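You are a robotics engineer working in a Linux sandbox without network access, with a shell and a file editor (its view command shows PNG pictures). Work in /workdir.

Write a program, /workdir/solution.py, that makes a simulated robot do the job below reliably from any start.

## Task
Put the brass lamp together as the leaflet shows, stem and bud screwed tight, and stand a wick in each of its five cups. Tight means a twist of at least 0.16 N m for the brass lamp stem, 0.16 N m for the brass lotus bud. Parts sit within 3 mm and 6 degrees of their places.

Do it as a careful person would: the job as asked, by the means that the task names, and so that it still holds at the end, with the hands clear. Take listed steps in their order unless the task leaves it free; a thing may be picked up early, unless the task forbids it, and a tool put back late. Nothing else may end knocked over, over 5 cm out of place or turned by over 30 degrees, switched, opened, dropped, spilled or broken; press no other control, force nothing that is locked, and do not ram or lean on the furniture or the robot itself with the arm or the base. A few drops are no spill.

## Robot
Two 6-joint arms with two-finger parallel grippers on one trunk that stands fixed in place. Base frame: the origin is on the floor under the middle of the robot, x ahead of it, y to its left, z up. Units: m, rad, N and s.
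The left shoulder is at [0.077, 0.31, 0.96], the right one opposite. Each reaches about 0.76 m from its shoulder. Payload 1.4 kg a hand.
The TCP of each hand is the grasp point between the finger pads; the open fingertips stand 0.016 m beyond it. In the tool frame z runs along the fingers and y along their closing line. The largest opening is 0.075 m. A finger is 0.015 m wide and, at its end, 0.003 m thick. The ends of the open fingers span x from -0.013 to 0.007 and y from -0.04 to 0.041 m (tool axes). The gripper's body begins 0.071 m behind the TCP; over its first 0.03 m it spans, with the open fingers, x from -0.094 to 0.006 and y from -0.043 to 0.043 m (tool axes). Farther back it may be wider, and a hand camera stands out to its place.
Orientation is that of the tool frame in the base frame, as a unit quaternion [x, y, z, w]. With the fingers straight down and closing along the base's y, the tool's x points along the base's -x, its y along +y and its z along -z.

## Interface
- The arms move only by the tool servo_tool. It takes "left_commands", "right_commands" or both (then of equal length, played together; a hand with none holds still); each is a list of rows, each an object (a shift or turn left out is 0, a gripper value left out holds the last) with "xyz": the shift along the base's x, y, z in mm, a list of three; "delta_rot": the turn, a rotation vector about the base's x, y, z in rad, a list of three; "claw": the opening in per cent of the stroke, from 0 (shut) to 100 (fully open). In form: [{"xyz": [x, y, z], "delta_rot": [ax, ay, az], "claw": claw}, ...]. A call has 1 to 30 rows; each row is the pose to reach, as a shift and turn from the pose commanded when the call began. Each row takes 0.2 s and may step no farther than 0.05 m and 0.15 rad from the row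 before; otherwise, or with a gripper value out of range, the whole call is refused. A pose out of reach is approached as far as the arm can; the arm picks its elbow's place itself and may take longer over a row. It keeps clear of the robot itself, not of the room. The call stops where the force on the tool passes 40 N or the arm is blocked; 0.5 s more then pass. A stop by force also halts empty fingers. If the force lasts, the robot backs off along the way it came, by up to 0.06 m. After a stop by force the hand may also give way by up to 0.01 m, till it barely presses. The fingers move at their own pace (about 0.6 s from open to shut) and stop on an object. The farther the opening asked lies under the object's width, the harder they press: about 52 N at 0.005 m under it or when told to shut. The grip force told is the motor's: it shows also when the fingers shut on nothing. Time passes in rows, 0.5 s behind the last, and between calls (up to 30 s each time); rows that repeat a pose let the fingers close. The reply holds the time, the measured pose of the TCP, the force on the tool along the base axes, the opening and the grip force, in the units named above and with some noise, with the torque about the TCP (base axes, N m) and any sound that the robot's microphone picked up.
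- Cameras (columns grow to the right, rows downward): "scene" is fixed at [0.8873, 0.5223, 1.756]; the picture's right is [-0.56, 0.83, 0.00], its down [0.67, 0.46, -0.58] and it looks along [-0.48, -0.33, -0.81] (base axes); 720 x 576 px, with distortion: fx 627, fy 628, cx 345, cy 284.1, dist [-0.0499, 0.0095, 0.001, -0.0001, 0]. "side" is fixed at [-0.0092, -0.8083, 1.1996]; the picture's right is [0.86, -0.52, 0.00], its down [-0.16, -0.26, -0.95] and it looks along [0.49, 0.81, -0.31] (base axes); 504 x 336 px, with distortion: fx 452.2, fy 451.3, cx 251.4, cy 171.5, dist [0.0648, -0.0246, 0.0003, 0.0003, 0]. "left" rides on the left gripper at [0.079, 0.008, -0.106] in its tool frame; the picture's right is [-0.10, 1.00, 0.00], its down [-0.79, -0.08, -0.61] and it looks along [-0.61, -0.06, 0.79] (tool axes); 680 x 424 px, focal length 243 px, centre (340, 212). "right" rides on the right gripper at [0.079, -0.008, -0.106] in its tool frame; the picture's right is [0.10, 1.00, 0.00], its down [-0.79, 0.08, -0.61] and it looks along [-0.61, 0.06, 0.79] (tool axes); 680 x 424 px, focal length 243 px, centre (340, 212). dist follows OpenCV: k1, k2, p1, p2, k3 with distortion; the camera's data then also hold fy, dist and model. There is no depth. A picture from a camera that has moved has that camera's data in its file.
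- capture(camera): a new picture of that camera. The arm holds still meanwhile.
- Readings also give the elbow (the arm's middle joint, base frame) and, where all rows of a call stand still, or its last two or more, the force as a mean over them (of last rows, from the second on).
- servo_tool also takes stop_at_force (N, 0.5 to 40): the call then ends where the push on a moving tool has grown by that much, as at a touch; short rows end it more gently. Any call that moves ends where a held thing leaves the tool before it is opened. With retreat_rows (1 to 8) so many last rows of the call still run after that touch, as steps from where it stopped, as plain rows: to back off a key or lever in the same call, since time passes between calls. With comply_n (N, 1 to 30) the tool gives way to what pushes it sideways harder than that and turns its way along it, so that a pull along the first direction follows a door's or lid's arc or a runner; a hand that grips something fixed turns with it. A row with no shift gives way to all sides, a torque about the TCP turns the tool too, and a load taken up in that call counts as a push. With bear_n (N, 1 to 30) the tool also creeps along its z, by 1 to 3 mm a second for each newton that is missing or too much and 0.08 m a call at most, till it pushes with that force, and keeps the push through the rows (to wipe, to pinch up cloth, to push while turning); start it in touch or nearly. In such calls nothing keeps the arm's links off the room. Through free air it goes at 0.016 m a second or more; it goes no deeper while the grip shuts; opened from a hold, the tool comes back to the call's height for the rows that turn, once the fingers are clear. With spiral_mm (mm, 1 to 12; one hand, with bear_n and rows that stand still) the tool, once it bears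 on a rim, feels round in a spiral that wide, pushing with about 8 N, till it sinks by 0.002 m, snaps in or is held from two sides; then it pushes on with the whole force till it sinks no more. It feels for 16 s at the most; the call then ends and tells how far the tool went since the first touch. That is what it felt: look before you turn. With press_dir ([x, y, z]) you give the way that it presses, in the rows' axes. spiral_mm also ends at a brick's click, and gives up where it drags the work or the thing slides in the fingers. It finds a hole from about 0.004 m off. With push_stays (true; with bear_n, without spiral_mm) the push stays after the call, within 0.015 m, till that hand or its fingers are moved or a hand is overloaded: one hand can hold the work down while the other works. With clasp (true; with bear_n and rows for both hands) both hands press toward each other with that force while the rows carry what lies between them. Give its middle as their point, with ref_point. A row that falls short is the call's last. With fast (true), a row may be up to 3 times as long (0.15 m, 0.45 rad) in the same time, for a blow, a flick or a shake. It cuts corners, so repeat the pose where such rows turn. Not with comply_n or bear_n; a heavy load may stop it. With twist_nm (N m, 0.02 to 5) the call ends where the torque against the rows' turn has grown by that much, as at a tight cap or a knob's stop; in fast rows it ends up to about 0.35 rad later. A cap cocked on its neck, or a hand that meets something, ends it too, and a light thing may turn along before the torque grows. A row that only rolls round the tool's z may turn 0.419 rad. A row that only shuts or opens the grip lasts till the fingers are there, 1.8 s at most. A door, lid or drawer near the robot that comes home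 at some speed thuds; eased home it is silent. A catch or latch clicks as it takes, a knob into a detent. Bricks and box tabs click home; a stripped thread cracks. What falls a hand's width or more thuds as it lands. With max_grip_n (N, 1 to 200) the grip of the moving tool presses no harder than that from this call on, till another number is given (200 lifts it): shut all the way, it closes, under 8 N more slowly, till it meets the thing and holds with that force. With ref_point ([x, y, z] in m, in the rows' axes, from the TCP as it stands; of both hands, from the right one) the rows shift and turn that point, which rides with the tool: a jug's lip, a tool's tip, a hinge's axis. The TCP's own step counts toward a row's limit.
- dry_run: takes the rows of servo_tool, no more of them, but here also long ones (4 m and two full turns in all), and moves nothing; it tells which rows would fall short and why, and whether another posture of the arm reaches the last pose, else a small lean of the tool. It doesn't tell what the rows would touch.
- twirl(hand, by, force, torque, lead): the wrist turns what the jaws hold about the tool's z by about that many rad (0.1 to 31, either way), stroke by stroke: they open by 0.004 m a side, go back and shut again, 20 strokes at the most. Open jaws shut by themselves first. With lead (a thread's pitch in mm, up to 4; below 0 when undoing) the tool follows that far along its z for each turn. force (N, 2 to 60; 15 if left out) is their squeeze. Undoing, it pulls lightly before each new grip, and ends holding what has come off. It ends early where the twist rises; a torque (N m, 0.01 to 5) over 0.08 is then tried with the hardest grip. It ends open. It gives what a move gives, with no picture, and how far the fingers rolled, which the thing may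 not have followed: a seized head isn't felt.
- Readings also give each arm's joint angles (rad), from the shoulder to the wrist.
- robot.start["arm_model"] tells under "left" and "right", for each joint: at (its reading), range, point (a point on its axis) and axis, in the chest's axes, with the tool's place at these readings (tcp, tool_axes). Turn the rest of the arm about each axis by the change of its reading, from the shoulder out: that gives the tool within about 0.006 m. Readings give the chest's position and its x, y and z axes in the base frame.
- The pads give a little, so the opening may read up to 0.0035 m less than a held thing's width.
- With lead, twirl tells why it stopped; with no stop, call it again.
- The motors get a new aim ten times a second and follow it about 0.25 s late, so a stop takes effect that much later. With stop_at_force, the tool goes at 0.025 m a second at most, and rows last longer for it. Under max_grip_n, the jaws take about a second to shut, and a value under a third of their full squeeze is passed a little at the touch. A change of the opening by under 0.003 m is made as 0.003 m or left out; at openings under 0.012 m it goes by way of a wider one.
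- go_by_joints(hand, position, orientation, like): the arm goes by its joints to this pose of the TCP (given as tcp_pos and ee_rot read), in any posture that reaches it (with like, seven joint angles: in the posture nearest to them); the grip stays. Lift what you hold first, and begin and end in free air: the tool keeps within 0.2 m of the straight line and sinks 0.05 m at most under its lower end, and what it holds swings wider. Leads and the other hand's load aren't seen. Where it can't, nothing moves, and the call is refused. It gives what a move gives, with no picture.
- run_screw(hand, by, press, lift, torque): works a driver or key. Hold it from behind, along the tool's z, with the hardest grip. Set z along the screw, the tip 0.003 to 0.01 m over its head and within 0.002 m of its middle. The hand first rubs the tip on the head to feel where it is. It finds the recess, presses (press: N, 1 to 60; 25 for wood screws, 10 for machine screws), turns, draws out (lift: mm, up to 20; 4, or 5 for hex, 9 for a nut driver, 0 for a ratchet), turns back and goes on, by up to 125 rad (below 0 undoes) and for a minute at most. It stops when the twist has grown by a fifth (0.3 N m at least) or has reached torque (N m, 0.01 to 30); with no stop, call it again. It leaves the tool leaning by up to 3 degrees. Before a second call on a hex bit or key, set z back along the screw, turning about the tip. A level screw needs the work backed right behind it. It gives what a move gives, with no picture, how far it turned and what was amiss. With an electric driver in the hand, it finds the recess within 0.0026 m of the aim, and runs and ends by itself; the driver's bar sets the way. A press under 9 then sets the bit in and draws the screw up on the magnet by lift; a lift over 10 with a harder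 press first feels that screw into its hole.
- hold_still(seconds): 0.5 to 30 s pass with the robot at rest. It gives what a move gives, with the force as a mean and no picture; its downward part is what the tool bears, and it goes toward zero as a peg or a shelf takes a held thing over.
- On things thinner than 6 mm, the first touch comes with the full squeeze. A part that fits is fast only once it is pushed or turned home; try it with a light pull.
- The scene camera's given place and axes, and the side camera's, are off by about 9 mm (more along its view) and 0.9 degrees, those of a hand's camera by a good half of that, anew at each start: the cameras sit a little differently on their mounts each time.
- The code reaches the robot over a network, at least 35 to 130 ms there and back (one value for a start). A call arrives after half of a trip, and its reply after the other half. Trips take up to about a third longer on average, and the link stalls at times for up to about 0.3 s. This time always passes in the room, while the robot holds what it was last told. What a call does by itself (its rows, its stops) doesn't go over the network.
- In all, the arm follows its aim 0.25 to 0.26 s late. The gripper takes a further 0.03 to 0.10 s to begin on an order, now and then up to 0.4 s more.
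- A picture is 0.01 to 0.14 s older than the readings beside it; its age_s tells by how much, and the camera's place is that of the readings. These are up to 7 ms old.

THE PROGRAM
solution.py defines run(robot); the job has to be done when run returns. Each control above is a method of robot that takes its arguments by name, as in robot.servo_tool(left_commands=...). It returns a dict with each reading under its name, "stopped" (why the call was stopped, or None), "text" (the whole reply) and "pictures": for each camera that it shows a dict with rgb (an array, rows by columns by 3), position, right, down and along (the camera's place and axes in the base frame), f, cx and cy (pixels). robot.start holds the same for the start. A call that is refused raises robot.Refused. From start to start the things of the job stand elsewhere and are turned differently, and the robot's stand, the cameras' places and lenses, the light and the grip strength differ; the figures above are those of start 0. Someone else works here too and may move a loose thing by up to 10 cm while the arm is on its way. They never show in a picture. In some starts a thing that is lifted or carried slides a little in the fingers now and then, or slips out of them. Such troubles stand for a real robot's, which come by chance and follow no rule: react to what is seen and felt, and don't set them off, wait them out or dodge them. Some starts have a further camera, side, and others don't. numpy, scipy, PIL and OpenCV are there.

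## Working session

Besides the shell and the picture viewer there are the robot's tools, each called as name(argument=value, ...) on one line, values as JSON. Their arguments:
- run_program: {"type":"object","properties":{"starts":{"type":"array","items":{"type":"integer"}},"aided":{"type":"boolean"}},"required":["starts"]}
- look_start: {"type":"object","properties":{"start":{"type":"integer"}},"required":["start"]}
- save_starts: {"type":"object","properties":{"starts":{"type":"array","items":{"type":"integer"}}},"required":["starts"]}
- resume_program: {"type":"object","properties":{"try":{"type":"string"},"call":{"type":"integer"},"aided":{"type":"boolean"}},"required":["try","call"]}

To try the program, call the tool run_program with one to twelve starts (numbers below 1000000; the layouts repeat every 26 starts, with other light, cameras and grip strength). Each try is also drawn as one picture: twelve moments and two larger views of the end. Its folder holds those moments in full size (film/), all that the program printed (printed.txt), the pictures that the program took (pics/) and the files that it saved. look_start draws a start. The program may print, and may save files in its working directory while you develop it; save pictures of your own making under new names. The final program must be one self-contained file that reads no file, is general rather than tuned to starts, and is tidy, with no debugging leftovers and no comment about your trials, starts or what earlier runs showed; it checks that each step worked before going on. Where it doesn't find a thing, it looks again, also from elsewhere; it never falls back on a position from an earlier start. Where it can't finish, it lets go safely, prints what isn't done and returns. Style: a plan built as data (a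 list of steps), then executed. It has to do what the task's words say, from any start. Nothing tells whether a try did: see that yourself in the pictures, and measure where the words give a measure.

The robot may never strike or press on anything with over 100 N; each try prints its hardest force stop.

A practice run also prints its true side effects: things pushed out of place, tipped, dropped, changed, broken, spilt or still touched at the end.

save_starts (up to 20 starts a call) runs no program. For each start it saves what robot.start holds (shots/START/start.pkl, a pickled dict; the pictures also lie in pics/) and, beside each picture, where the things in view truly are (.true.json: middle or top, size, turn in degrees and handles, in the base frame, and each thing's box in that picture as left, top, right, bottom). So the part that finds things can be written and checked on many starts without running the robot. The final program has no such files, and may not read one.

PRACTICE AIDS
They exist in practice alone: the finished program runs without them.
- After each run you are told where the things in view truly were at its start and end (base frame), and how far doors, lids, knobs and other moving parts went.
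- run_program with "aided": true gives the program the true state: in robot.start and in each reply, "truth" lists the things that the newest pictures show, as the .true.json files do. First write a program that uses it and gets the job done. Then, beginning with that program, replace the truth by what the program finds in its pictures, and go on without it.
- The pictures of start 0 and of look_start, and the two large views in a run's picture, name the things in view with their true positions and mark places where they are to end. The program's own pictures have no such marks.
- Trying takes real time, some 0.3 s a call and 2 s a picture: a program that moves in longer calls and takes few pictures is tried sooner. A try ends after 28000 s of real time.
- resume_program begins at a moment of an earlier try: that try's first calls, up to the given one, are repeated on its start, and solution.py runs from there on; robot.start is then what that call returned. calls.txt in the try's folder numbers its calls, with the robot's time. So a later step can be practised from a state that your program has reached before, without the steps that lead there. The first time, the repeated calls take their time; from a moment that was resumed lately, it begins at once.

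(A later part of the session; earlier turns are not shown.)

```bash
cd /workdir/dev; cat src/00_head.py src/10_arm.py src/20_view.py
```

```text
"""Assemble the five-wick brass lamp: foot, dish, stem, ring, bud and five wicks.

The arms' readings are some millimetres and degrees off, so each hand first calibrates
itself against the counter with its own camera.  Parts are then found by fitting their
outlines in pictures, looked at again before each grip and in the hand before each
placing, and every step is checked.  Poses are 4x4 matrices in the base frame; units are
m, rad and N.
"""
from contextlib import suppress
from copy import copy
from dataclasses import dataclass
from functools import cache, cached_property
from itertools import combinations

import cv2
import numpy as np
from scipy import linalg, ndimage
from scipy.sparse.csgraph import shortest_path
from scipy.spatial.transform import Rotation

MM, DEG = 1e-3, np.pi / 180
UP = np.array([0.0, 0.0, 1.0])
TABLE, MAT, BOARD = 0.750, 0.756, 0.764  # heights of the counter, the mat and the parts board


class Trouble(Exception):
    """Something did not work out; the step may be tried afresh."""
    effort = 1  # how many of a step's attempts it uses up


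class Missing(Trouble):
    """A part was looked for all over the counter in vain."""
    effort = 5


def note(*words):
    """Hook for tracing."""


# ---------------------------------------------------------------- geometry

def turn(axis, angle):
    """Pose(s) turned about the x, y or z axis."""
    angle = np.asarray(angle, float)
    i, j = {"x": (1, 2), "y": (2, 0), "z": (0, 1)}[axis]
    pose = np.broadcast_to(np.eye(4), angle.shape + (4, 4)).copy()
    pose[..., i, i] = pose[..., j, j] = np.cos(angle)
    pose[..., j, i], pose[..., i, j] = np.sin(angle), -np.sin(angle)
    return pose


def shift(x=0.0, y=0.0, z=0.0):
    """Pose(s) shifted along the axes."""
    offset = np.stack(np.broadcast_arrays(x, y, z), -1)
    pose = np.broadcast_to(np.eye(4), offset.shape[:-1] + (4, 4)).copy()
    pose[..., :3, 3] = offset
    return pose


def make_pose(position, rotation):
    pose = shift(*np.transpose(position))
    pose[..., :3, :3] = rotation
    return pose


def inverse(pose):
    return np.linalg.inv(pose)


def transform(pose, points):
    return points @ np.swapaxes(pose[..., :3, :3], -1, -2) + (pose[..., None, :3, 3] if pose.ndim > 2 else pose[:3, 3])


def nudged(pose, twist):
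    """The pose shifted by twist[:3] and turned about its own origin by twist[3:]; several twists give several poses."""
    return make_pose(pose[:3, 3] + twist[..., :3], Rotation.from_rotvec(twist[..., 3:]).as_matrix() @ pose[:3, :3])


def twist_between(start, end):
    return np.r_[end[:3, 3] - start[:3, 3], Rotation.from_matrix(end[:3, :3] @ start[:3, :3].T).as_rotvec()]


def swung(pose, goal):
    """The pose brought onto the goal's origin and z axis with the least turn."""
    return make_pose(goal[:3, 3], Rotation.align_vectors(goal[:3, 2], pose[:3, 2])[0].as_matrix() @ pose[:3, :3])


def straight(start, end, step=25 * MM, turn_step=0.1):
    """Poses along the straight line from start (left out) to end."""
    twist = twist_between(start, end)
    count = int(max(norm(twist[:3]) / step, norm(twist[3:]) / turn_step)) + 1
    return nudged(start, np.linspace(0, twist, count + 1)[1:])


def norm(vectors):
    return np.linalg.norm(vectors, axis=-1)


def unit(vectors):
    return vectors / np.maximum(norm(vectors), 1e-12)[..., None]


def grid(low, high, step):
    return np.stack(np.meshgrid(*(np.arange(a, b + 1e-6, step) for a, b in zip(low, high)), indexing="ij"), -1)


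FINGERS_DOWN = turn("y", np.pi)


def tool_pose(x, y, z, yaw=0.0, pitch=0.0, roll=0.0):
    """Fingers down, leaning by pitch toward the heading yaw, rolled about their own line."""
    return shift(x, y, z) @ turn("z", yaw) @ turn("y", -np.asarray(pitch)) @ FINGERS_DOWN @ turn("z", roll)


# ---------------------------------------------------------------- arms

SHOULDER, UPPER_ARM, FOREARM, WRIST = 0.02, 0.264, (0.245, 0.06), 0.074
TCP_OFFSET = np.array([0.044, 0.0, 0.1663])
ELBOW_BEND = np.arctan2(*FOREARM)
JOINT_ZERO = np.array([0, 0, 1, 1, 1, 0]) * np.pi / 2
JOINT_AXES = [2, 1, 1, 1, 0, 2]
LINK_MASSES = np.array([0.0, 1.2, 1.0, 0.45, 0.4, 0.7])
SAG = np.array([0.0, 0.04, 0.04, 0.33, 0.5, 0.0]) * DEG  # give of each joint per N m
PLAY = np.array([0.15, 0.02, 0.03, 0.03, 0.04, 0.03]) * DEG  # half the backlash
FRICTION = np.array([(4.9, 3.3, 3.5, 4.8, 5.8, 6.5), (0, 1.05, 1.0, 4.0, 9.0, 0)]) * 1e-3  # lag behind the aim, and more per N m
DROOP = np.array([0.0, 1.8, 2.7, -0.9, 0.0, 0.0]) * 1e-3  # where a joint would rest beside its aim without friction
STIFFNESS = np.array([80.0, 80.0, 80.0, 10.0, 10.0, 10.0])  # N m / rad
STAND_LEAN = turn("y", -0.65 * DEG)  # the readings leave it out
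MAX_OPENING = 0.075


class Arm:
    """One arm: its kinematics, its calibration, and moves given in true poses."""

    def __init__(self, robot, name):
        self.robot, self.name = robot, name
        self.side = 1 if name == "left" else -1
        self.base = np.array([0.06, 0.3 * self.side, 0.96])
        self.stand = shift(*self.base) @ STAND_LEAN
        self.signs = np.array([-self.side, 1, 1, 1, self.side, -self.side])
        model = robot.start["arm_model"][name]
        limits = (np.delete(model["range"], 2, 0) - JOINT_ZERO[:, None]) * self.signs[:, None]
        self.low, self.high = limits.min(1), limits.max(1)
        self.low[2] = 0.15 - ELBOW_BEND
        self.offset, self.play, self.motors = np.zeros(6), np.zeros(6), None
        self.burden, self.burden_point = np.zeros(6), np.zeros(3)  # the wrench on the hand, and where in the tool frame
        self.held = None  # the part in the hand, with its pose in the tool frame
        self.take_reading(robot.start)
        self.aim, self.moves_since_stop = self.motors.copy(), 50
        camera = self.picture = robot.start["pictures"][name]
        axes = Rotation.from_matrix(np.array([camera["right"], camera["down"], camera["along"]]).T)
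        self.mount = inverse(self.as_read(self.motors)) @ make_pose(camera["position"], axes.as_matrix())

    def frames(self, joints):
        """The frames of the six links and of the tool."""
        a = np.moveaxis(joints, -1, 0)
        links = [self.stand @ turn("z", a[0]), shift(SHOULDER) @ turn("y", a[1]),
                 shift(z=UPPER_ARM) @ turn("y", a[2]), shift(FOREARM[0], 0, FOREARM[1]) @ turn("y", a[3]),
                 shift(z=-WRIST) @ turn("x", a[4]), FINGERS_DOWN @ turn("z", a[5]), shift(*TCP_OFFSET)]
        for i in range(1, 7):
            links[i] = links[i - 1] @ links[i]
        return links

    def forward(self, joints):
        return self.frames(joints)[-1]

    def as_read(self, motors):
        return shift(*self.base) @ inverse(self.stand) @ self.forward(motors)

    def backward(self, poses):
        """Joint angles for tool poses, and how far they stay inside their limits (below 0: out of reach)."""
        poses = inverse(self.stand) @ poses
        wrist = poses[..., :3, 3] - poses[..., :3, :3] @ TCP_OFFSET
        heading = np.arctan2(wrist[..., 1], wrist[..., 0])
        rest = turn("z", -heading) @ poses
        pitch = np.arctan2(-rest[..., 0, 2], -rest[..., 2, 2])
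        out = norm(wrist[..., :2]) - SHOULDER + WRIST * np.sin(pitch)
        rise = wrist[..., 2] + WRIST * np.cos(pitch)
        forearm = np.hypot(*FOREARM)
        cosine = (out ** 2 + rise ** 2 - UPPER_ARM ** 2 - forearm ** 2) / (2 * UPPER_ARM * forearm)
        bend = np.arccos(np.clip(cosine, -1, 1))
        shoulder = np.arctan2(out, rise) - np.arctan2(forearm * np.sin(bend), UPPER_ARM + forearm * np.cos(bend))
        elbow = bend - ELBOW_BEND
        joints = np.stack([heading, shoulder, elbow, pitch - shoulder - elbow,
                           np.arcsin(np.clip(rest[..., 1, 2], -1, 1)),
                           np.arctan2(rest[..., 1, 0], rest[..., 1, 1])], -1)
        slack = np.minimum(joints - self.offset - self.low, self.high - joints + self.offset).min(-1)
        return joints, slack

    def jacobian(self, joints, point=None):
        """Shift of a point on the hand (the TCP if none is given) and turn of the hand, per joint."""
        frames = self.frames(joints)
        point = frames[-1][:3, 3] if point is None else point
        axes = np.array([frame[:3, k] for frame, k in zip(frames, JOINT_AXES)])
        pivots = np.array([frame[:3, 3] for frame in frames[:6]])
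        return np.vstack([np.cross(axes, point - pivots).T, axes.T])

    def torques(self, joints):
        """What each joint bears of the links' weight and of the burden."""
        frames = self.frames(joints)
        pivots = np.array([frame[:3, 3] for frame in frames[:6]])
        centres = [pivots[0], pivots[1:3].mean(0), pivots[2:4].mean(0), pivots[4], pivots[4] + 0.035 * frames[5][:3, 2],
                   transform(frames[6], np.array([-0.04, 0, -0.09]))]
        weights = -9.8 * LINK_MASSES[:, None] * UP
        return self.strain(joints) + [np.cross(centres[j:] - pivots[j], weights[j:]).sum(0) @ frames[j][:3, JOINT_AXES[j]] for j in range(6)]

    def give(self, joints):
        """How far beside its aim each motor would come to rest, and by how much friction makes it stop short of that."""
        return self.strain(joints) / STIFFNESS + DROOP, FRICTION[0] + FRICTION[1] * abs(self.torques(joints))

    def strain(self, joints):
        """The torques that the burden puts on the joints."""
        return self.burden @ self.jacobian(joints, transform(self.forward(joints), self.burden_point))

    def take_reading(self, reply):
        motors = (np.delete(reply[self.name + "_joint angles"], 2) - JOINT_ZERO) * self.signs
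        slope = self.jacobian(motors)[:3]
        miss = reply[self.name + "_tcp_pos"] - self.as_read(motors)[:3, 3]
        motors += slope.T @ np.linalg.solve(slope @ slope.T + 0.01 * np.eye(3), miss)
        if self.motors is not None:
            self.pass_through(motors)
        self.motors = motors
        self.width = reply[self.name + "_grip_width"]
        self.force = np.array(reply[self.name + "_ft_force"])
        self.moment = np.array(reply[self.name + "_moment"])

    def pass_through(self, motors):
        """Follow the backlash while the motors go to these angles."""
        self.play = np.clip(self.play - (motors - self.motors), -PLAY, PLAY)
        self.motors = motors

    @property
    def joints(self):
        return self.motors + self.offset + SAG * self.torques(self.motors) + self.play

    @property
    def pose(self):
        return self.forward(self.joints)

    def send(self, aims, opening=None, **options):
        """Play joint aims as servo rows, in as many calls as it takes."""
        aims, claw = list(aims), {} if opening is None else {"claw": float(np.clip(100 * opening / MAX_OPENING, 0, 100))}
        while aims:
            start, batch, twists = self.as_read(self.aim), [self.aim], [np.zeros(6)]
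            while aims and len(batch) <= 30 and norm(twists[-1][3:]) < 2:
                twist = twist_between(start, self.as_read(aims[0]))
                if (norm((twist - twists[-1]).reshape(2, 3)) > (0.048, 0.145)).any():
                    aims.insert(0, (batch[-1] + aims[0]) / 2)
                else:
                    batch.append(aims.pop(0))
                    twists.append(twist)
            rows = [{"xyz": (twist[:3] / MM).tolist(), "delta_rot": twist[3:].tolist(), **claw} for twist in twists[1:]]
            try:
                reply = self.robot.servo_tool(**{self.name + "_commands": rows}, **options)
            except self.robot.Refused as refusal:
                raise Trouble(f"a move was refused: {refusal}") from refusal
            stop = reply["stopped"] or next((text for key, text in reply.items() if "out of reach" in key), None)
            for aim in [] if stop else batch[1:-1]:
                beside, lag = self.give(aim)
                self.pass_through(np.clip(self.motors, aim + beside - lag, aim + beside + lag))
            self.aim = batch[-1]
            self.take_reading(reply)
            if stop:
                self.aim, self.moves_since_stop = self.motors.copy(), 0
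                raise Trouble(f"the arm was stopped: {stop}")

    def trim(self, way):
        """A stop leaves the commanded pose a little unsure; learn it from where a free move has ended."""
        self.moves_since_stop += 1
        beside, lag = self.give(self.motors)
        surplus = self.motors - self.aim - beside + np.sign(way) * lag
        self.aim = self.aim + (abs(way) > 0.05) * np.clip(surplus, -0.02, 0.02) / self.moves_since_stop

    def aims_for(self, path):
        """Motor aims that take the links through these true joint angles in spite of friction and play."""
        aims, before = [], self.joints
        for joints in path:
            way, motors = np.clip((joints - before) / 0.7e-3, -1, 1), joints - self.offset
            beside, lag = self.give(motors)
            aims.append(motors - SAG * self.torques(motors) - beside + way * (lag + PLAY) - (1 - abs(way)) * self.play)
            before = joints
        return aims

    def run(self, path, opening=None):
        """Move through these true joint angles."""
        aims = self.aims_for(path)
        self.send(aims + aims[-1:], opening)

    def follow(self, poses):
        path, slack = self.backward(np.asarray(poses))
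        if slack.min() < -0.02:
            raise Trouble("a pose is out of reach")
        self.run(path)

    def withdraw(self, goal):
        """Go straight toward the goal, as far as the joints allow."""
        path, slack = self.backward(straight(self.pose, goal, 7 * MM))
        within = np.minimum.accumulate(slack) > min(slack[0], 0.02) - 0.01
        self.run(path[within])

    def approach(self, goal, back):
        """Come straight onto the goal from this far back, again if need be; gives the pose that had to be asked for."""
        asked, way = goal, unit(back)
        for _ in range(3):
            start = shift(*back) @ asked
            self.follow([*straight(self.pose, start, 10 * MM), *straight(start, asked, 4 * MM)])
            miss = twist_between(self.pose, goal)
            note("approach", (miss * 1e3).round(1))
            if norm(miss[:3]) > 9 * MM:
                raise Trouble("the hand is blocked")
            miss[:3] -= way * (way @ miss[:3]) / 2  # along the way, friction makes the stop partly a matter of chance
            asked, back = nudged(asked, miss), way * 24 * MM
            if norm(miss[:3]) < 0.9 * MM:
                break
        return asked

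    def placing(self, goal):
        """The tool pose that brings the held part's axis onto the goal's with the least turn."""
        return swung(self.pose @ self.held.pose, goal) @ inverse(self.held.pose)

    def grip(self, opening, force=200):
        self.send([self.aim], opening, max_grip_n=force)

    def bear(self, weight, opening=None):
        """Brace the arm, where it is, for this downward force on the hand; then open the hand, if asked."""
        self.burden = np.r_[-weight * UP, 0, 0, 0]
        self.send([self.motors - self.give(self.motors)[0]])
        if opening:
            self.grip(opening)

    def look(self):
        self.picture = self.robot.capture(camera=self.name)["pictures"][self.name]
        return View(self, self.picture)


# ---------------------------------------------------------------- pictures

# The right gripper in its tool frame, in mm; the left one mirrors it.  On a finger, y counts
# outward from the pad.
FINGER_TIP = [(7, 0, 16), (7, 2.5, 16), (-7, 0, 16), (-7, 2.5, 16), (-14, 0, 10), (7, 7.8, -13), (7, 0, -13), (-29, 0, -13)]
FINGER_ROOT = [(7, 7.8, -13), (7, 0, -13), (-29, 0, -13), (7, 24.5, -54), (7, 25, -72), (7, 0, -72), (-62, 0, -66),
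               (-62, 25, -72)]
CARRIAGE = [(x, y, z) for x in (7, -30) for y in (25, -43) for z in (-64, -74)]
HOUSING = [(x, y, z) for x in (6, -94) for y in (43, -43) for z in (-71, -135)]
FINGER_EDGES = [((-17.0, 0.95, 6), (-37.4, 0.95, -26), (-1, 0, 1)),  # from, to, outward
                ((6.65, 4.25, 6), (6.75, 8.1, -15), (0, 1, 0)),
                ((6.9, 11.8, -23), (7.05, 21.75, -47), (0, 1, 0))]
CARRIAGE_EDGE = ((6.75, -24, -64.25), (6.75, -36, -64.25), (0, 0, 1))
BRIGHT, RED, YELLOW = range(3)
CONTRASTS = np.float32([(1 / 3, 1 / 3, 1 / 3), (1, -1, 0), (0, 1, -1)]).T  # these three from a picture's red, green and blue
SPOT = 4.0  # pixels: the radius of the round spots that are sought at each level of shrinking


def on_finger(points, finger, opening):
    """Tool-frame places of points that ride on the finger at +y (1) or -y (-1)."""
    return (np.asarray(points, float) * MM + (0, opening / 2, 0)) * (1, finger, 1)


def smooth(image, sigma):
    return cv2.GaussianBlur(image.astype(np.float32), (0, 0), sigma)


def sample(image, pixels):
    """The image's values between its pixels."""
    flat = np.asarray(pixels, np.float32).reshape(-1, 2)
    block = np.pad(flat, ((0, -len(flat) % 512 + 512), (0, 0))).reshape(-1, 512, 2)
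    values = cv2.remap(np.asarray(image, np.float32), block, None, cv2.INTER_LINEAR, borderMode=cv2.BORDER_REPLICATE)
    return values.reshape((-1,) + image.shape[2:])[:len(flat)].reshape(np.shape(pixels)[:-1] + image.shape[2:])


def paint_hull(mask, pixels, value=1):
    corners = cv2.convexHull(np.int32(np.clip(pixels, -2000, 2000).reshape(-1, 2) * 8))
    cv2.fillConvexPoly(mask, corners, value, cv2.LINE_8, 3)


def peaks(curves):
    """Place (in samples) and height of each curve's highest point."""
    rows, top = np.arange(len(curves)), curves[:, 1:-1].argmax(1) + 1
    left, middle, right = (curves[rows, top + k] for k in (-1, 0, 1))
    return top + np.clip(0.5 * (left - right) / np.minimum(left - 2 * middle + right, -1e-9), -1, 1), middle


class View:
    """A hand camera's picture together with the state of the arm that took it."""

    def __init__(self, arm, picture):
        self.arm, self.rgb, self.width = arm, np.asarray(picture["rgb"]), arm.width
        self.lens = np.array([[picture["f"], 0, picture["cx"] - 0.5], [0, picture["f"], picture["cy"] - 0.5], [0, 0, 1]])
        self.reading = arm.joints - arm.offset
        self.tweak, self.held = np.zeros(6), arm.held
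        self.slip, self.anchor = np.zeros(3), None
        self.update()

    def as_from(self, joints):
        """The same picture, as if the arm had stood at these angles."""
        view = copy(self)
        view.reading = joints - self.arm.offset
        view.update()
        return view

    def update(self):
        """Take over the arm's present calibration."""
        self.joints = self.reading + self.arm.offset + self.tweak
        self.tool = shift(*-self.slip) @ self.arm.forward(self.joints)
        self.camera = self.tool @ self.arm.mount
        self.eye, self.matrix = self.camera[:3, 3], self.lens @ inverse(self.camera)[:3]
        self.load = [self.held.moved(self.tool)] if self.held else []

    def align(self, slip, anchor):
        """Move the view, which saw a thing shifted by slip, so that it agrees with the anchor."""
        self.slip, self.anchor = self.slip + slip, anchor
        self.update()

    def leeway(self, other):
        """How unsure this view's place is if the other's is taken as right; those of the calibration agree well."""
        apart = norm(self.joints - other.joints) if self.arm is other.arm else 1.0
        return 0.3 * MM + (0 if self.tweak.any() or self.anchor is other else 1.2 * MM * min(apart / 0.6, 1))

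    def project(self, points):
        """Pixels of points in the base frame; those behind the camera land outside the picture."""
        local = points @ self.matrix[:, :3].T + self.matrix[:, 3]
        return np.where(local[..., 2:] > 0.005, local[..., :2] / np.maximum(local[..., 2:], 0.005), -999)

    def silhouette(self, *bodies):
        """Mask of convex bodies given in the tool frame."""
        mask = np.zeros(self.rgb.shape[:2], np.uint8)
        for body in bodies:
            paint_hull(mask, self.project(transform(self.tool, body)))
        return mask

    def finger_mask(self, finger):
        return self.silhouette(*(on_finger(body, finger, self.width) for body in (FINGER_TIP, FINGER_ROOT)))

    @cached_property
    def clear(self):
        """1 where the picture shows something else than the gripper."""
        gripper = self.silhouette(on_finger(CARRIAGE, self.arm.side, self.width), np.array(HOUSING) * MM)
        mask = 1 - cv2.dilate(gripper | self.finger_mask(1) | self.finger_mask(-1), np.ones((5, 5)))
        return np.pad(mask[2:-2, 2:-2], 2)

    def shows(self, pixels):
        return sample(self.clear, np.round(pixels)) > 0

    @cached_property
    def grey(self):
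        """The gripper's colour, which is taken as neutral."""
        return np.float32(np.median(self.rgb[-60:, 260:420], (0, 1)))

    @cached_property
    def colour(self):
        """Brightness, redness and yellowness, on a log scale."""
        return np.float16(np.log((smooth(self.rgb, 0.6) + 6) / (self.grey + 6)) @ CONTRASTS)

    @cached_property
    def tones(self):
        """The same on a plain scale, on which edges lie where the picture's do."""
        return smooth(self.rgb, 0.7) / self.grey @ CONTRASTS

    def likeness(self, brass):
        """How much each pixel has the colour of brass, or else of cotton."""
        ramp = lambda k, low, high: np.clip((np.float32(self.colour[..., k]) - low) / (high - low), 0, 1)
        if brass:
            return ramp(YELLOW, 0.3, 0.5) * ramp(RED, -0.05, 0.05)
        return ramp(YELLOW, 0.38, 0.22) * ramp(RED, -0.2, -0.08) * ramp(BRIGHT, -0.2, 0.2)

    def on_sphere(self, rays, level):
        """Pixels in the shrunk stereographic picture, where balls look round right to the edge."""
        return (2 * self.lens[0, 0] * rays[:, :2] / (norm(rays) + rays[:, 2])[:, None] + (260, 190)) * 2 ** (-level / 2)

    def roundness(self, level, brass):
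        """At each pixel of that picture, how far edges go round it and the colour within is right."""
        shrink = 2 ** (level / 2)
        flat = (np.dstack(np.meshgrid(np.arange(0, 520, shrink), np.arange(0, 380, shrink))) - (260, 190)) / (2 * self.lens[0, 0])
        pixels = 2 * flat / np.maximum(1 - (flat ** 2).sum(2, keepdims=True), 0.1) * self.lens[0, 0] + self.lens[:2, 2]
        redraw = lambda image: sample(smooth(image, 0.5 * shrink), pixels)
        colour = redraw(self.colour) * np.float32((0.5, 0.5, 1) if brass else (1, 2, 2))
        slopes = cv2.Sobel(colour, -1, 1, 0) / 8 + 1j * cv2.Sobel(colour, -1, 0, 1) / 8
        edges = (slopes ** 2).sum(2) / ((abs(slopes) ** 2).sum(2) + (0.05 if brass else 0.025) ** 2)
        offsets = np.arange(-6, 7) + 1j * np.arange(-6, 7)[:, None] + 1e-9
        ring = np.exp(-(abs(offsets) - SPOT) ** 2) * (offsets / abs(offsets)) ** 2
        response = sum(cv2.filter2D(np.float32(part(edges)), -1, part(ring)) for part in (np.real, np.imag)) / abs(ring).sum()
        return response * smooth(redraw(self.likeness(brass)), SPOT / 2.5)
```

```bash
cd /workdir/dev; cat src/40_shapes.py src/50_scene.py
```

```text
# ---------------------------------------------------------------- the parts' shapes

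class Lathe:
    """A round body, from its profile: (radius, height) in mm, from the bottom over the side to the top."""
    GRAIN, RIM = 0.5 * MM, 90 * MM

    def __init__(self, *profile):
        self.profile = np.array(profile, float) * MM
        section = np.vstack([self.profile, (self.profile * (-1, 1))[::-1]]) if self.profile[0, 0] == 0 else self.profile
        inside = np.zeros(np.int32((self.profile.max(0) + 2 * self.RIM) / self.GRAIN)[::-1], np.uint8)
        cv2.fillPoly(inside, [np.int32((section + self.RIM) / self.GRAIN * 8)], 1, cv2.LINE_8, 3)
        self.gaps = np.float32(self.GRAIN * (ndimage.distance_transform_edt(1 - inside) - ndimage.distance_transform_edt(inside)))
        runs = np.diff(self.profile, axis=0)
        self.lengths, self.normals = norm(runs), unit(runs)[:, ::-1] * (1, -1)

    def distance(self, points):
        x, y, z = np.moveaxis(points, -1, 0)
        return sample(self.gaps, (np.stack([np.hypot(x, y), z], -1) + self.RIM) / self.GRAIN)

    @staticmethod
    def place(sections, angles):
        return np.c_[sections[:, 0] * np.cos(angles), sections[:, 0] * np.sin(angles), sections[:, 1]]

    def stations(self, spacing):
        """Points along the profile, with the normals there."""
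        counts = np.maximum(np.round(self.lengths / spacing), 1).astype(int)
        runs = np.repeat(np.arange(len(counts)), counts)
        shares = np.concatenate([(np.arange(count) + 0.5) / count for count in counts])[:, None]
        return self.profile[runs] * (1 - shares) + self.profile[runs + 1] * shares, self.normals[runs]

    @staticmethod
    def round_about(radii, spacing):
        """Numbers of circles and angles on them, evenly spaced."""
        counts = np.ceil(2 * np.pi * radii / spacing).astype(int)
        return np.repeat(np.arange(len(radii)), counts), np.concatenate([np.arange(count) * 2 * np.pi / max(count, 1) for count in counts])

    def skin(self, spacing):
        sections, _ = self.stations(spacing)
        circles, angles = self.round_about(sections[:, 0], spacing)
        return self.place(sections[circles], angles)

    def outline(self, eye, spacing):
        """Points where the surface turns away from the eye, and the surface's normals there."""
        x, y, height = eye
        away, bearing = np.hypot(x, y), np.arctan2(y, x)
        sections, normals = self.stations(spacing)
        cosines = (sections[:, 0] * normals[:, 0] - normals[:, 1] * (height - sections[:, 1])) / (normals[:, 0] * away + 1e-12)
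        flank = (abs(cosines) < 1) & (normals[:, 0] > 0)
        swings = np.arccos(cosines[flank])
        circles, angles = self.round_about(self.profile[1:-1, 0], spacing)
        rims, below, above = self.profile[1:-1][circles], self.normals[:-1][circles], self.normals[1:][circles]
        sight = np.c_[away * np.cos(angles), np.full(len(angles), height)] - rims
        lower, upper = (sight * below).sum(1), (sight * above).sum(1)
        edge = (lower * upper < 0) & (below[:, 0] * above[:, 1] > below[:, 1] * above[:, 0])
        blend = unit(below * abs(upper)[:, None] + above * abs(lower)[:, None])
        angles = bearing + np.r_[swings, -swings, angles[edge]]
        return (self.place(np.r_[sections[flank], sections[flank], rims[edge]], angles),
                self.place(np.r_[normals[flank], normals[flank], blend[edge]], angles))


class Shape:
    """A kind of part, made of round bodies at their poses.  Its frame lies in the middle of its underside."""

    def __init__(self, name, bodies, core, weight=0.0, width=0.0, holds=(), brass=True, count=1):
        self.name, self.weight, self.width, self.brass, self.count = name, weight, width * MM, brass, count
        self.bodies = bodies if isinstance(bodies, list) else [(bodies, np.eye(4))]
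        self.core_radius, self.core = np.array(core) * MM  # its roundest feature, and how high that lies
        self.holds = np.array(holds) * MM  # where the pads may take it: height, how far the tips reach beyond, and opening
        self.skin = np.concatenate([transform(pose, body.skin(6 * MM)) for body, pose in self.bodies])
        self.height = max(pose[2, 3] + pose[2, 2] * body.profile[:, 1].max() for body, pose in self.bodies)
        self.radius, self.middle = norm(self.skin[:, :2]).max(), np.array([0, 0, self.height / 2])
        self.reach = norm(self.skin - self.middle).max()

    def distance(self, points):
        return np.min([body.distance((points - pose[:3, 3]) @ pose[:3, :3]) for body, pose in self.bodies], 0)

    def outline(self, eye, spacing):
        pieces = [(body.outline((eye - pose[:3, 3]) @ pose[:3, :3], spacing), pose) for body, pose in self.bodies]
        return (np.concatenate([transform(pose, points) for (points, _), pose in pieces]),
                np.concatenate([normals @ pose[:3, :3].T for (_, normals), pose in pieces]))


CUPS = turn("z", np.arange(5) * 72 * DEG) @ shift(46 * MM)
FOOT = Shape("foot", Lathe((0, 0), (58, 0), (58, 6), (51, 7), (45, 9.5), (41.4, 19.4), (32, 24.7), (18.3, 30.8), (10.5, 33), (10, 37),
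                           (15, 39), (14.5, 42), (3.6, 42), (3.6, 68), (0, 68)), core=(55, 8), weight=11.0, width=7.5, holds=[(58, 10, 18)])
DISH = Shape("dish", Lathe((5, 0), (45.3, 0), (53.4, 5.7), (59.9, 9.6), (59.3, 11.3), (52, 7.5), (44, 3), (13, 3), (12.2, 14), (5, 14), (5, 0)),
             core=(56, 10), weight=1.55, width=25, holds=[(9.5, 4.5, 35), (11.5, 4.5, 35), (11.5, 3, 35)])
STEM = Shape("stem", Lathe((0, 0), (12.8, 0), (12.7, 11.2), (8.2, 16.1), (8, 21.7), (11.6, 26.4), (13.1, 34.6), (13.4, 44.5), (10.3, 55.7),
                           (7.3, 71.3), (7.9, 76.4), (11, 79.2), (7.2, 82.2), (7.2, 86.8), (11.7, 96), (12, 99), (3.6, 99), (3.6, 127), (0, 127)),
             core=(14, 42), weight=2.8, width=26, holds=[(94, 14, 36), (40, 12, 36)])
HUB = Lathe((4.4, 0), (11.8, 0), (11.8, 16), (4.4, 16), (4.4, 0))
CUP = Lathe((0, 0), (9.6, 0), (11.7, 3.5), (13.8, 9.4), (12, 9.4), (9, 2.5), (0, 2.5))
SPOKE = Lathe((0, 0), (3.3, 0), (3.3, 26), (0, 26))
RING = Shape("ring", [(HUB, np.eye(4))] + [(CUP, cup) for cup in CUPS]
             + [(SPOKE, cup @ shift(-11 * MM, 0, 1.9 * MM) @ turn("y", -90 * DEG)) for cup in CUPS],
             core=(13, 8), weight=1.05, width=24, holds=[(11.5, 5, 34), (13.5, 4.5, 34)])
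BUD = Shape("bud", Lathe((0, 0), (11.9, 0), (11.9, 4), (7.8, 8), (11.9, 13.3), (13.6, 18.5), (13.8, 27), (10.5, 35.6), (4.8, 44.4), (0, 53.2)),
            core=(14, 22), weight=1.0, width=27,
            holds=[(23, 10, 37), (23, 6, 37), (23, 3, 37), (23, 1.5, 37), (7, 5, 35), (5, 4, 30)])
WICK = Shape("wick", Lathe((0, 0), (5.9, 0), (7.2, 3.2), (7.3, 9), (6.9, 13.6), (3.3, 20.6), (1.7, 25.5), (0.8, 31), (0, 31)),
             core=(7.7, 9), width=14.5, brass=False, count=len(CUPS),
             holds=[(11.5, 5, 24), (12, 3, 24), (13, 1.5, 24), (17, 1.2, 24), (14, 3, 20)])
PATCH = Shape("place", Lathe((0, 0), (80, 0), (80, 15), (0, 15)), core=(80, 0))  # as much of the counter as is searched at one look


@dataclass(eq=False)
class Part:
    shape: Shape
    pose: np.ndarray
    match: float = 0.0  # the share of its outline that the last pictures bore out
    slips: np.ndarray = None  # how far each of them saw it shifted
    tries: int = 0
    shunned: tuple = ()  # tool poses that have been tried on it

    @property
    def middle(self):
        return transform(self.pose, self.shape.middle)

    @property
    def reach(self):
        return self.shape.reach

    @property
    def brass(self):
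        return self.shape.brass

    @property
    def skin(self):
        return transform(self.pose, self.shape.skin)

    @property
    def tilt(self):
        return np.arccos(np.clip(self.pose[2, 2], -1, 1))

    def distance(self, points):
        return self.shape.distance(transform(inverse(self.pose), points))

    def overlaps(self, other):
        depth = lambda a, b: -a.distance(np.r_[b.skin, [transform(b.pose, b.shape.core * UP)]]).min()
        return max(depth(self, other), depth(other, self)) > 4.5 * MM

    def moved(self, by):
        return Part(self.shape, by @ self.pose, self.match)


STANDING = np.r_[10 * MM, 10 * MM, 1.5 * MM, 0.004, 0.004, 0.2]  # doubts about a part's place and turn
ANYHOW = np.r_[10 * MM, 10 * MM, 10 * MM, 0.4, 0.4, 0.4]


def visible_outline(part, view, others=()):
    """The outline's points in the view, their pixels, the outward direction there, and how well each should show."""
    eye = transform(inverse(part.pose), view.eye)
    away = norm(eye - part.shape.middle)
    points, normals = part.shape.outline(eye, max(1.5 * MM, 3 * away / view.lens[0, 0], part.shape.radius / 16))
    points, normals = transform(part.pose, points), normals @ part.pose[:3, :3].T
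    pixels, outward = view.project(points), unit(normals @ view.camera[:3, :2])
    steps = np.r_[np.geomspace(2 * MM, max(away - 0.04, 0.05), 40), -np.geomspace(2 * MM, 0.2, 20)]
    sight = (points + 0.8 * MM * normals)[:, None] + unit(view.eye - points)[:, None] * steps[:, None]
    worth = 1.0 * (view.shows(pixels + 2 * outward) & view.shows(pixels - 2 * outward) & (sight[:, 0, 2] > TABLE + 0.5 * MM))
    for thing in (part, *others, *(held for held in view.load if held.shape is not part.shape)):
        if norm(np.cross(thing.middle - view.eye, unit(part.middle - view.eye))) < thing.reach + part.reach:
            seen = worth > 0
            met = thing.distance(sight[seen]) < np.maximum(0.05 * abs(steps) - 1.5 * MM, 0)
            alike = met[:, 40:].any(1) & (thing.brass == part.brass)
            worth[seen] = np.minimum(worth[seen], np.where(met[:, :40].any(1), 0, np.where(alike, 0.2, 1)))
    seen = worth > 0
    return points[seen], pixels[seen], outward[seen], worth[seen], worth.sum() / max(len(seen), 1)


def find_edges(view, pixels, outward, reach, brass):
    """How far along the outward direction the picture's edge lies, and how plain it is."""
    steps = np.arange(-reach - 1, reach + 1.1, 0.5)
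    across = sample(view.tones, pixels[:, None] + steps[:, None] * outward[:, None])
    change = (across[:, :-2] - across[:, 2:]) / (across[..., :1].mean(1, keepdims=True) + 0.3)
    if brass:
        strength = np.hypot(0.3 * change[..., BRIGHT], np.maximum(change[..., YELLOW] + 0.5 * change[..., RED], 0))
    else:
        strength = norm(change * (1, 2, 2))
    place, height = peaks(strength * (1 - 0.5 * (steps[1:-1] / (reach + 0.5)) ** 2))
    return steps[1] + place / 2, height


def fit_outline(part, views, doubt, others=(), reaches=(5, 3, 2, 2)):
    """Move the part, within the doubt about its middle and its turn, till its outline lies on the views' edges.

    The doubt is given by six spreads along the base's axes, or by six rows that are spreads in any direction.
    Each view may see the part shifted a little, the more so the less it is like the last one.
    """
    centred = shift(*part.shape.middle)
    spreads = np.diag(doubt) if doubt.ndim == 1 else doubt
    start, prior, slips = part.pose @ centred, np.linalg.inv(spreads.T @ spreads), np.zeros((len(views), 3))
    for reach in reaches:
        weights, pull, hits, count, fits = prior, -prior @ twist_between(start, part.pose @ centred), 0, 0, []
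        for view, slip in zip(views, slips):
            points, pixels, outward, worth, _ = visible_outline(part.moved(shift(*slip)), view, others)
            if len(points) < 6:
                continue
            miss, plain = find_edges(view, pixels, outward, reach, part.shape.brass)
            push = np.array([((view.project(points + 1e-5 * e) - pixels) * outward).sum(1) / 1e-5 for e in np.eye(3)]).T
            slope = np.c_[push, np.cross(points - slip - part.middle, push)]
            weighted = slope.T * worth * np.minimum(plain / 0.04, 1) ** 2 / (1 + (2.5 * miss / reach) ** 2) ** 2 / 0.5 ** 2
            own, own_pull, leeway = weighted @ slope, weighted @ (miss + push @ slip), view.leeway(views[-1])
            give = np.linalg.inv(own[:3, :3] + np.eye(3) / leeway ** 2)
            weights, pull = weights + own - own[:, :3] @ give @ own[:3], pull + own_pull - own[:, :3] @ give @ own_pull[:3]
            fits.append((slip, give @ own_pull[:3], give @ own[:3], 2 * leeway))
            hits, count = hits + worth @ (np.minimum(plain / 0.04, 1) * np.clip(2 - abs(miss) / 0.7, 0, 1)), count + worth.sum()
        step = np.linalg.solve(weights, pull)
        for slip, wanted, follows, most in fits:
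            slip[:] = unit(wanted - follows @ step) * min(norm(wanted - follows @ step), most)
        part.pose, part.match, part.slips = nudged(part.pose @ centred, step) @ inverse(centred), hits / (count + 4), slips


# ---------------------------------------------------------------- finding things

BOARD_SIZE = np.array([0.23, 0.31])
PEG = np.array([0.07, -0.115, 0.0])  # on the board, where the stem is kept
TRUNK = np.array([(-9, -9, 0), (0.168, 9, 0.925)])


def box_distance(points, low, high):
    beyond = np.array([np.maximum(low[k] - points[..., k], points[..., k] - high[k]) for k in range(3)], np.float32)
    return np.sqrt((np.maximum(beyond, 0) ** 2).sum(0)) + np.minimum(beyond.max(0), 0)


def parts_distance(points, parts):
    gaps = np.ones(points.shape[:-1])
    for part in parts:
        near = box_distance(points, part.middle, part.middle) < part.reach + 0.06
        gaps[near] = np.minimum(gaps[near], part.distance(points[near]))
    return gaps


def floor_plan(views, height, step, contrast):
    """Places at this height, and one contrast of the colour that the views mostly show there (nan: not seen)."""
    places = grid((0.12, -0.55, height), (0.85, 0.4, height), step)[:, :, 0]
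    layers = []
    for view in views:
        pixels = view.project(places)
        seen = view.shows(pixels) & (unit(view.eye - places)[..., 2] > 0.45)
        layers.append(np.where(seen, sample(view.colour[..., contrast], pixels), np.nan))
    layers = np.sort(layers, 0)
    return places, np.take_along_axis(layers, np.isfinite(layers).sum(0, keepdims=True) // 3, 0)[0]


def find_board(views, step=2 * MM):
    """The pose of the wooden parts board, by its yellow against the counter."""
    places, yellow = floor_plan(views, BOARD, step, YELLOW)
    yellow = np.clip(np.nan_to_num(yellow, nan=0.12), 0.08, 0.26)
    around, best = grid((-0.21, -0.21, 0), (0.21, 0.21, 0), step)[:, :, 0], (-np.inf, None)
    for yaw in np.arange(-20, 20.1, 0.5) * DEG:
        edge = (abs(transform(turn("z", -yaw), around))[..., :2] - BOARD_SIZE / 2).max(-1)
        band = -np.clip(edge / step, -1, 1) * np.exp(-(edge / (8 * MM)) ** 2)
        _, top, _, (col, row) = cv2.minMaxLoc(cv2.filter2D(yellow, -1, np.float32(band - abs(band) * band.sum() / abs(band).sum())))
        if top > best[0]:
            best = top, shift(*places[row, col]) @ turn("z", yaw)
    return best[1]


def find_mat(views, board):
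    """A pose on the floor under the front edge of the dark mat, behind the middle of the board."""
    places, bright = floor_plan(views, TABLE, 2 * MM, BRIGHT)
    near = np.isfinite(bright) & (abs(places - board[:3, 3] - (0.13, 0, 0)) < (0.05, 0.3, 1)).all(-1)
    places, bright = places[near], bright[near]
    bright = np.sign(bright - np.percentile(bright, (10, 80)).mean())
    poses = (shift(*board[:2, 3]) @ turn("z", np.arange(-6, 6.1, 0.25) * DEG)[:, None] @ shift(np.arange(105, 160) * MM)).reshape(-1, 4, 4)
    return min(poses, key=lambda pose: bright @ ((places - pose[:3, 3]) @ pose[:3, 0] > 0))


def round_spots(shape, views, places):
    """How well the views show, at each place, a round thing of the size and colour of the shape's core."""
    total, count = np.zeros(len(places)), np.zeros(len(places))
    for view in views:
        local = transform(inverse(view.camera), places)
        scale = 2 * view.lens[0, 0] / np.maximum(norm(local) + local[:, 2], 1e-3)
        levels = np.round(2 * np.log2(scale * shape.core_radius / SPOT)).astype(int)
        seen = view.shows(view.project(places)) & (levels >= -1)
        for level in np.unique(levels[seen]):
            chosen = seen & (levels == level)
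            total[chosen] += sample(view.roundness(level, shape.brass), view.on_sphere(local[chosen], level))
        count += seen
    return total / (count + 1.5)


def guesses(shape, core, ground):
    """Poses to try for a part whose core is at this place, each with whether it stands on the ground."""
    yaws = np.arange(0, 72, 12) * DEG if shape is RING else [0.0]
    for yaw in yaws:
        if abs(core[2] - shape.core - ground) < max(6 * MM, shape.core):
            yield shift(*core[:2], ground) @ turn("z", yaw), True
    tilts = ((40, 6), (92, 20 if shape is STEM else 10)) if shape.height > shape.radius * 2 else ((0, 1), (18, 5))
    for tilt, count in tilts:
        for heading in np.arange(count) * 2 * np.pi / count:
            for yaw in yaws[::2]:
                yield shift(*core) @ turn("z", heading) @ turn("y", tilt * DEG) @ turn("z", yaw - heading) @ shift(z=-shape.core), False


def best_views(part, views, others, count):
    """The views that show most of the part, the best one last."""
    worth = [visible_outline(part, view, others)[3].sum() / norm(view.eye - part.middle) for view in views]
    return [views[i] for i in np.argsort(worth)[-count:] if worth[i] > 0]


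def best_fit(trials, views, screens, reaches=(11, 8, 6, 4, 3, 2, 2)):
    """Fit each (part, doubt) and give the best part; a later one has to be clearly better."""
    best = None
    for part, doubt in trials:
        fit_outline(part, views, doubt, screens, reaches)
        if best is None or part.match > best.match + 0.04:
            best = part
    return best


def right_way_round(part, views, screens):
    """A lying part looks much the same turned a little or end for end; gives the one that fits best."""
    if part.tilt < 45 * DEG or not 0.4 < part.match < 0.85:
        return part
    yaws, tilts = np.transpose([(0, 72), (0, 110), (15, 92), (-15, 92), (180, 85), (180, 105)]) * DEG
    core = shift(*transform(part.pose, part.shape.core * UP)) @ turn("z", np.arctan2(part.pose[1, 2], part.pose[0, 2]))
    poses = core @ turn("z", yaws) @ turn("y", tilts) @ shift(z=-part.shape.core)
    return best_fit([(Part(part.shape, pose), ANYHOW) for pose in (part.pose, *poses)], views, screens)


def search(shape, views, places, scene, wanted):
    """Parts of this shape whose cores lie among the places, the best matches first."""
    scores, found = round_spots(shape, views, places), []
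    if shape is RING:
        hubs, cups = np.argsort(scores)[-1500:], transform(turn("z", np.arange(0, 72, 4) * DEG), CUPS[:, :3, 3])
        around = round_spots(shape, views, (places[hubs, None, None] + cups).reshape(-1, 3))
        scores[hubs] += 2 * around.reshape(len(hubs), -1, 5).mean(2).max(1)
    for _ in range(2 * wanted + 7):
        core, score = places[scores.argmax()], scores.max()
        if score < 0.1 or sum(part.match > 0.78 for part in found) >= wanted:
            break
        scores[norm(places - core) < max(12 * MM, shape.core_radius / 3)] = 0
        others = scene.screens() + found
        near = best_views(Part(shape, shift(*core) @ shift(z=-shape.core)), views, others, 7)
        trials = [(Part(shape, pose), STANDING if stands else ANYHOW) for pose, stands in guesses(shape, core, scene.ground(core))]
        for part, doubt in trials:
            fit_outline(part, near[-5:], doubt, reaches=(10, 6, 4) if shape.radius > 0.03 else (6, 4))
        trials = sorted(trials, key=lambda trial: -trial[0].match - 0.1 * (trial[1] is STANDING))[:4]
        for part, doubt in trials:
            fit_outline(part, near, doubt, others)
        part = max(trials, key=lambda trial: trial[0].match + 0.05 * (trial[1] is STANDING))[0]
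        part = right_way_round(part, near[-4:], others)
        note("spot", shape.name, core, "%.2f" % score, "%.2f" % part.match, "%.0f" % (part.tilt / DEG), "%.2f" % colour_share(part, near, others))
        if part.match > max(0.55, 0 if shape.brass else 0.85 - score) and colour_share(part, near, others) > 0.6 and scene.holds(part):
            found = [other for other in found if other.match > part.match or not other.overlaps(part)]
            if not any(other.overlaps(part) for other in found):
                found.append(part)
                scores[part.distance(places) < 3 * MM] = 0
    return sorted(found, key=lambda part: -part.match)[:wanted]


def colour_share(part, views, screens):
    """How much of the part shows in its proper colour, where nothing hides it."""
    shares = [[0.0]]
    for view in views:
        points = part.skin[::len(part.skin) // 150 + 1]
        sights = points[:, None] + (view.eye - points)[:, None] * np.geomspace(0.03, 0.7, 12)[:, None]
        pixels = view.project(points[parts_distance(sights, screens).min(1) > 0])
        shares.append(sample(view.likeness(part.brass), pixels)[view.shows(pixels)])
    return np.concatenate(shares).mean()


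def brassy_places(shape, pose, views, reach=0.13, count=8):
    """Poses round the given one where the views show brass all over the shape."""
    offsets = grid((-reach, -reach, 0), (reach, reach, 0), 5 * MM).reshape(-1, 3)
    skins = transform(pose, shape.skin[::8]) + offsets[:, None]
    shown = [(view.shows(pixels), sample(view.likeness(True), pixels)) for view in views for pixels in [view.project(skins)]]
    scores = sum((seen * brass).sum(1) for seen, brass in shown) / (sum(seen.sum(1) for seen, _ in shown) + 0.1 * skins.shape[1])
    for _ in range(count):
        best = offsets[scores.argmax()]
        scores[norm(offsets - best) < 12 * MM] = 0
        yield shift(*best) @ pose


class Board:
    """The wooden parts board; its frame lies in the middle of its top."""
    reach, brass = norm(BOARD_SIZE) / 2, None

    def __init__(self, pose):
        self.pose, self.middle = pose, pose[:3, 3]

    def distance(self, points):
        return box_distance(transform(inverse(self.pose), points), np.r_[-BOARD_SIZE / 2, -0.1], np.r_[BOARD_SIZE / 2, 0])


class Scene:
    """Where the parts lie, and what else stands in the way."""

    def __init__(self, board, mat):
        self.board, self.mat, self.parts = Board(board), mat, []
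        self.fixtures = {"counter": np.array([(-9, -9, 0), (9, 9, TABLE)]),  # boxes in the mat's frame
                         "mat": np.array([(0, -9, 0), (9, 9, MAT)]),
                         "figures": np.array([(0.037, -9, 0), (9, 9, 0.93)]),
                         "display": np.array([(0.141, -9, 0), (9, 9, 1.4)]),
                         "sponge": np.array([(-0.239, -9, 0), (9, -0.42, 0.785)]),
                         "leaflet": np.array([(-0.264, 0.42, 0), (9, 9, 1.02)])}

    def mind_leaflet(self, foot):
        """The leaflet stands beyond the board and the foot."""
        self.fixtures["leaflet"][0, 1] = max(0.375, transform(inverse(self.mat), foot.middle)[1] + 0.09)

    def over_counter(self, points):
        """How far the points are behind the counter's front edge."""
        return transform(inverse(self.mat), points)[..., 0] + 0.274

    def ground(self, point):
        on_board = self.board.distance(np.r_[point[:2], TABLE]) < 0
        return BOARD if on_board else TABLE if transform(inverse(self.mat), point)[0] < 0 else MAT

    def distance(self, points, parts):
        """How far the points are from the fixtures and from these parts; exact only nearby."""
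        local = transform(inverse(self.mat), points)
        return np.min([self.board.distance(points), parts_distance(points, parts), box_distance(points, *TRUNK)]
                      + [box_distance(local, *box) for box in self.fixtures.values()], 0)

    def without(self, *parts):
        return [part for part in self.parts if part not in parts]

    def screens(self, *parts):
        """What may hide these parts."""
        return self.without(*parts) + [Board(shift(z=-2 * MM) @ self.board.pose)]

    def holds(self, part):
        """Whether a part could rest there: on something, and in nothing."""
        others = self.without(part)
        return (self.distance(part.skin - 5 * MM * UP, others).min() < 1.5 * MM and self.distance(part.skin, []).min() > -7 * MM
                and not any(part.overlaps(other) for other in others))

    def settled(self, part):
        """The part's pose, set exactly on the ground if it seems to rest there."""
        lowest = part.skin[part.skin[:, 2].argmin()]
        drop = lowest[2] - self.ground(lowest)
        return shift(z=-drop if abs(drop) < 4 * MM else 0) @ part.pose

    def places_for(self, shape, centre, reach):
        """Where the core of such a part could be, on the counter or on another part, within reach of the centre."""
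        step, above = max(2.5 * MM, shape.core_radius / 8), max(shape.core, shape.core_radius / 3) + 8 * MM
        low, high = centre[:2] - reach, centre[:2] + reach
        places = [grid((*low, TABLE + 4 * MM), (*high, BOARD + above), step)]
        places += [grid(np.r_[np.maximum(part.skin.min(0)[:2], low), max(BOARD + above, part.skin[:, 2].min())],
                        np.r_[np.minimum(part.skin.max(0)[:2], high), part.skin[:, 2].max() + above], step) for part in self.parts]
        places = np.concatenate([block.reshape(-1, 3) for block in places])
        gaps = self.distance(places, self.parts)
        return places[(gaps > min(shape.core, shape.core_radius) / 2) & (gaps < shape.core + 6 * MM)]
```

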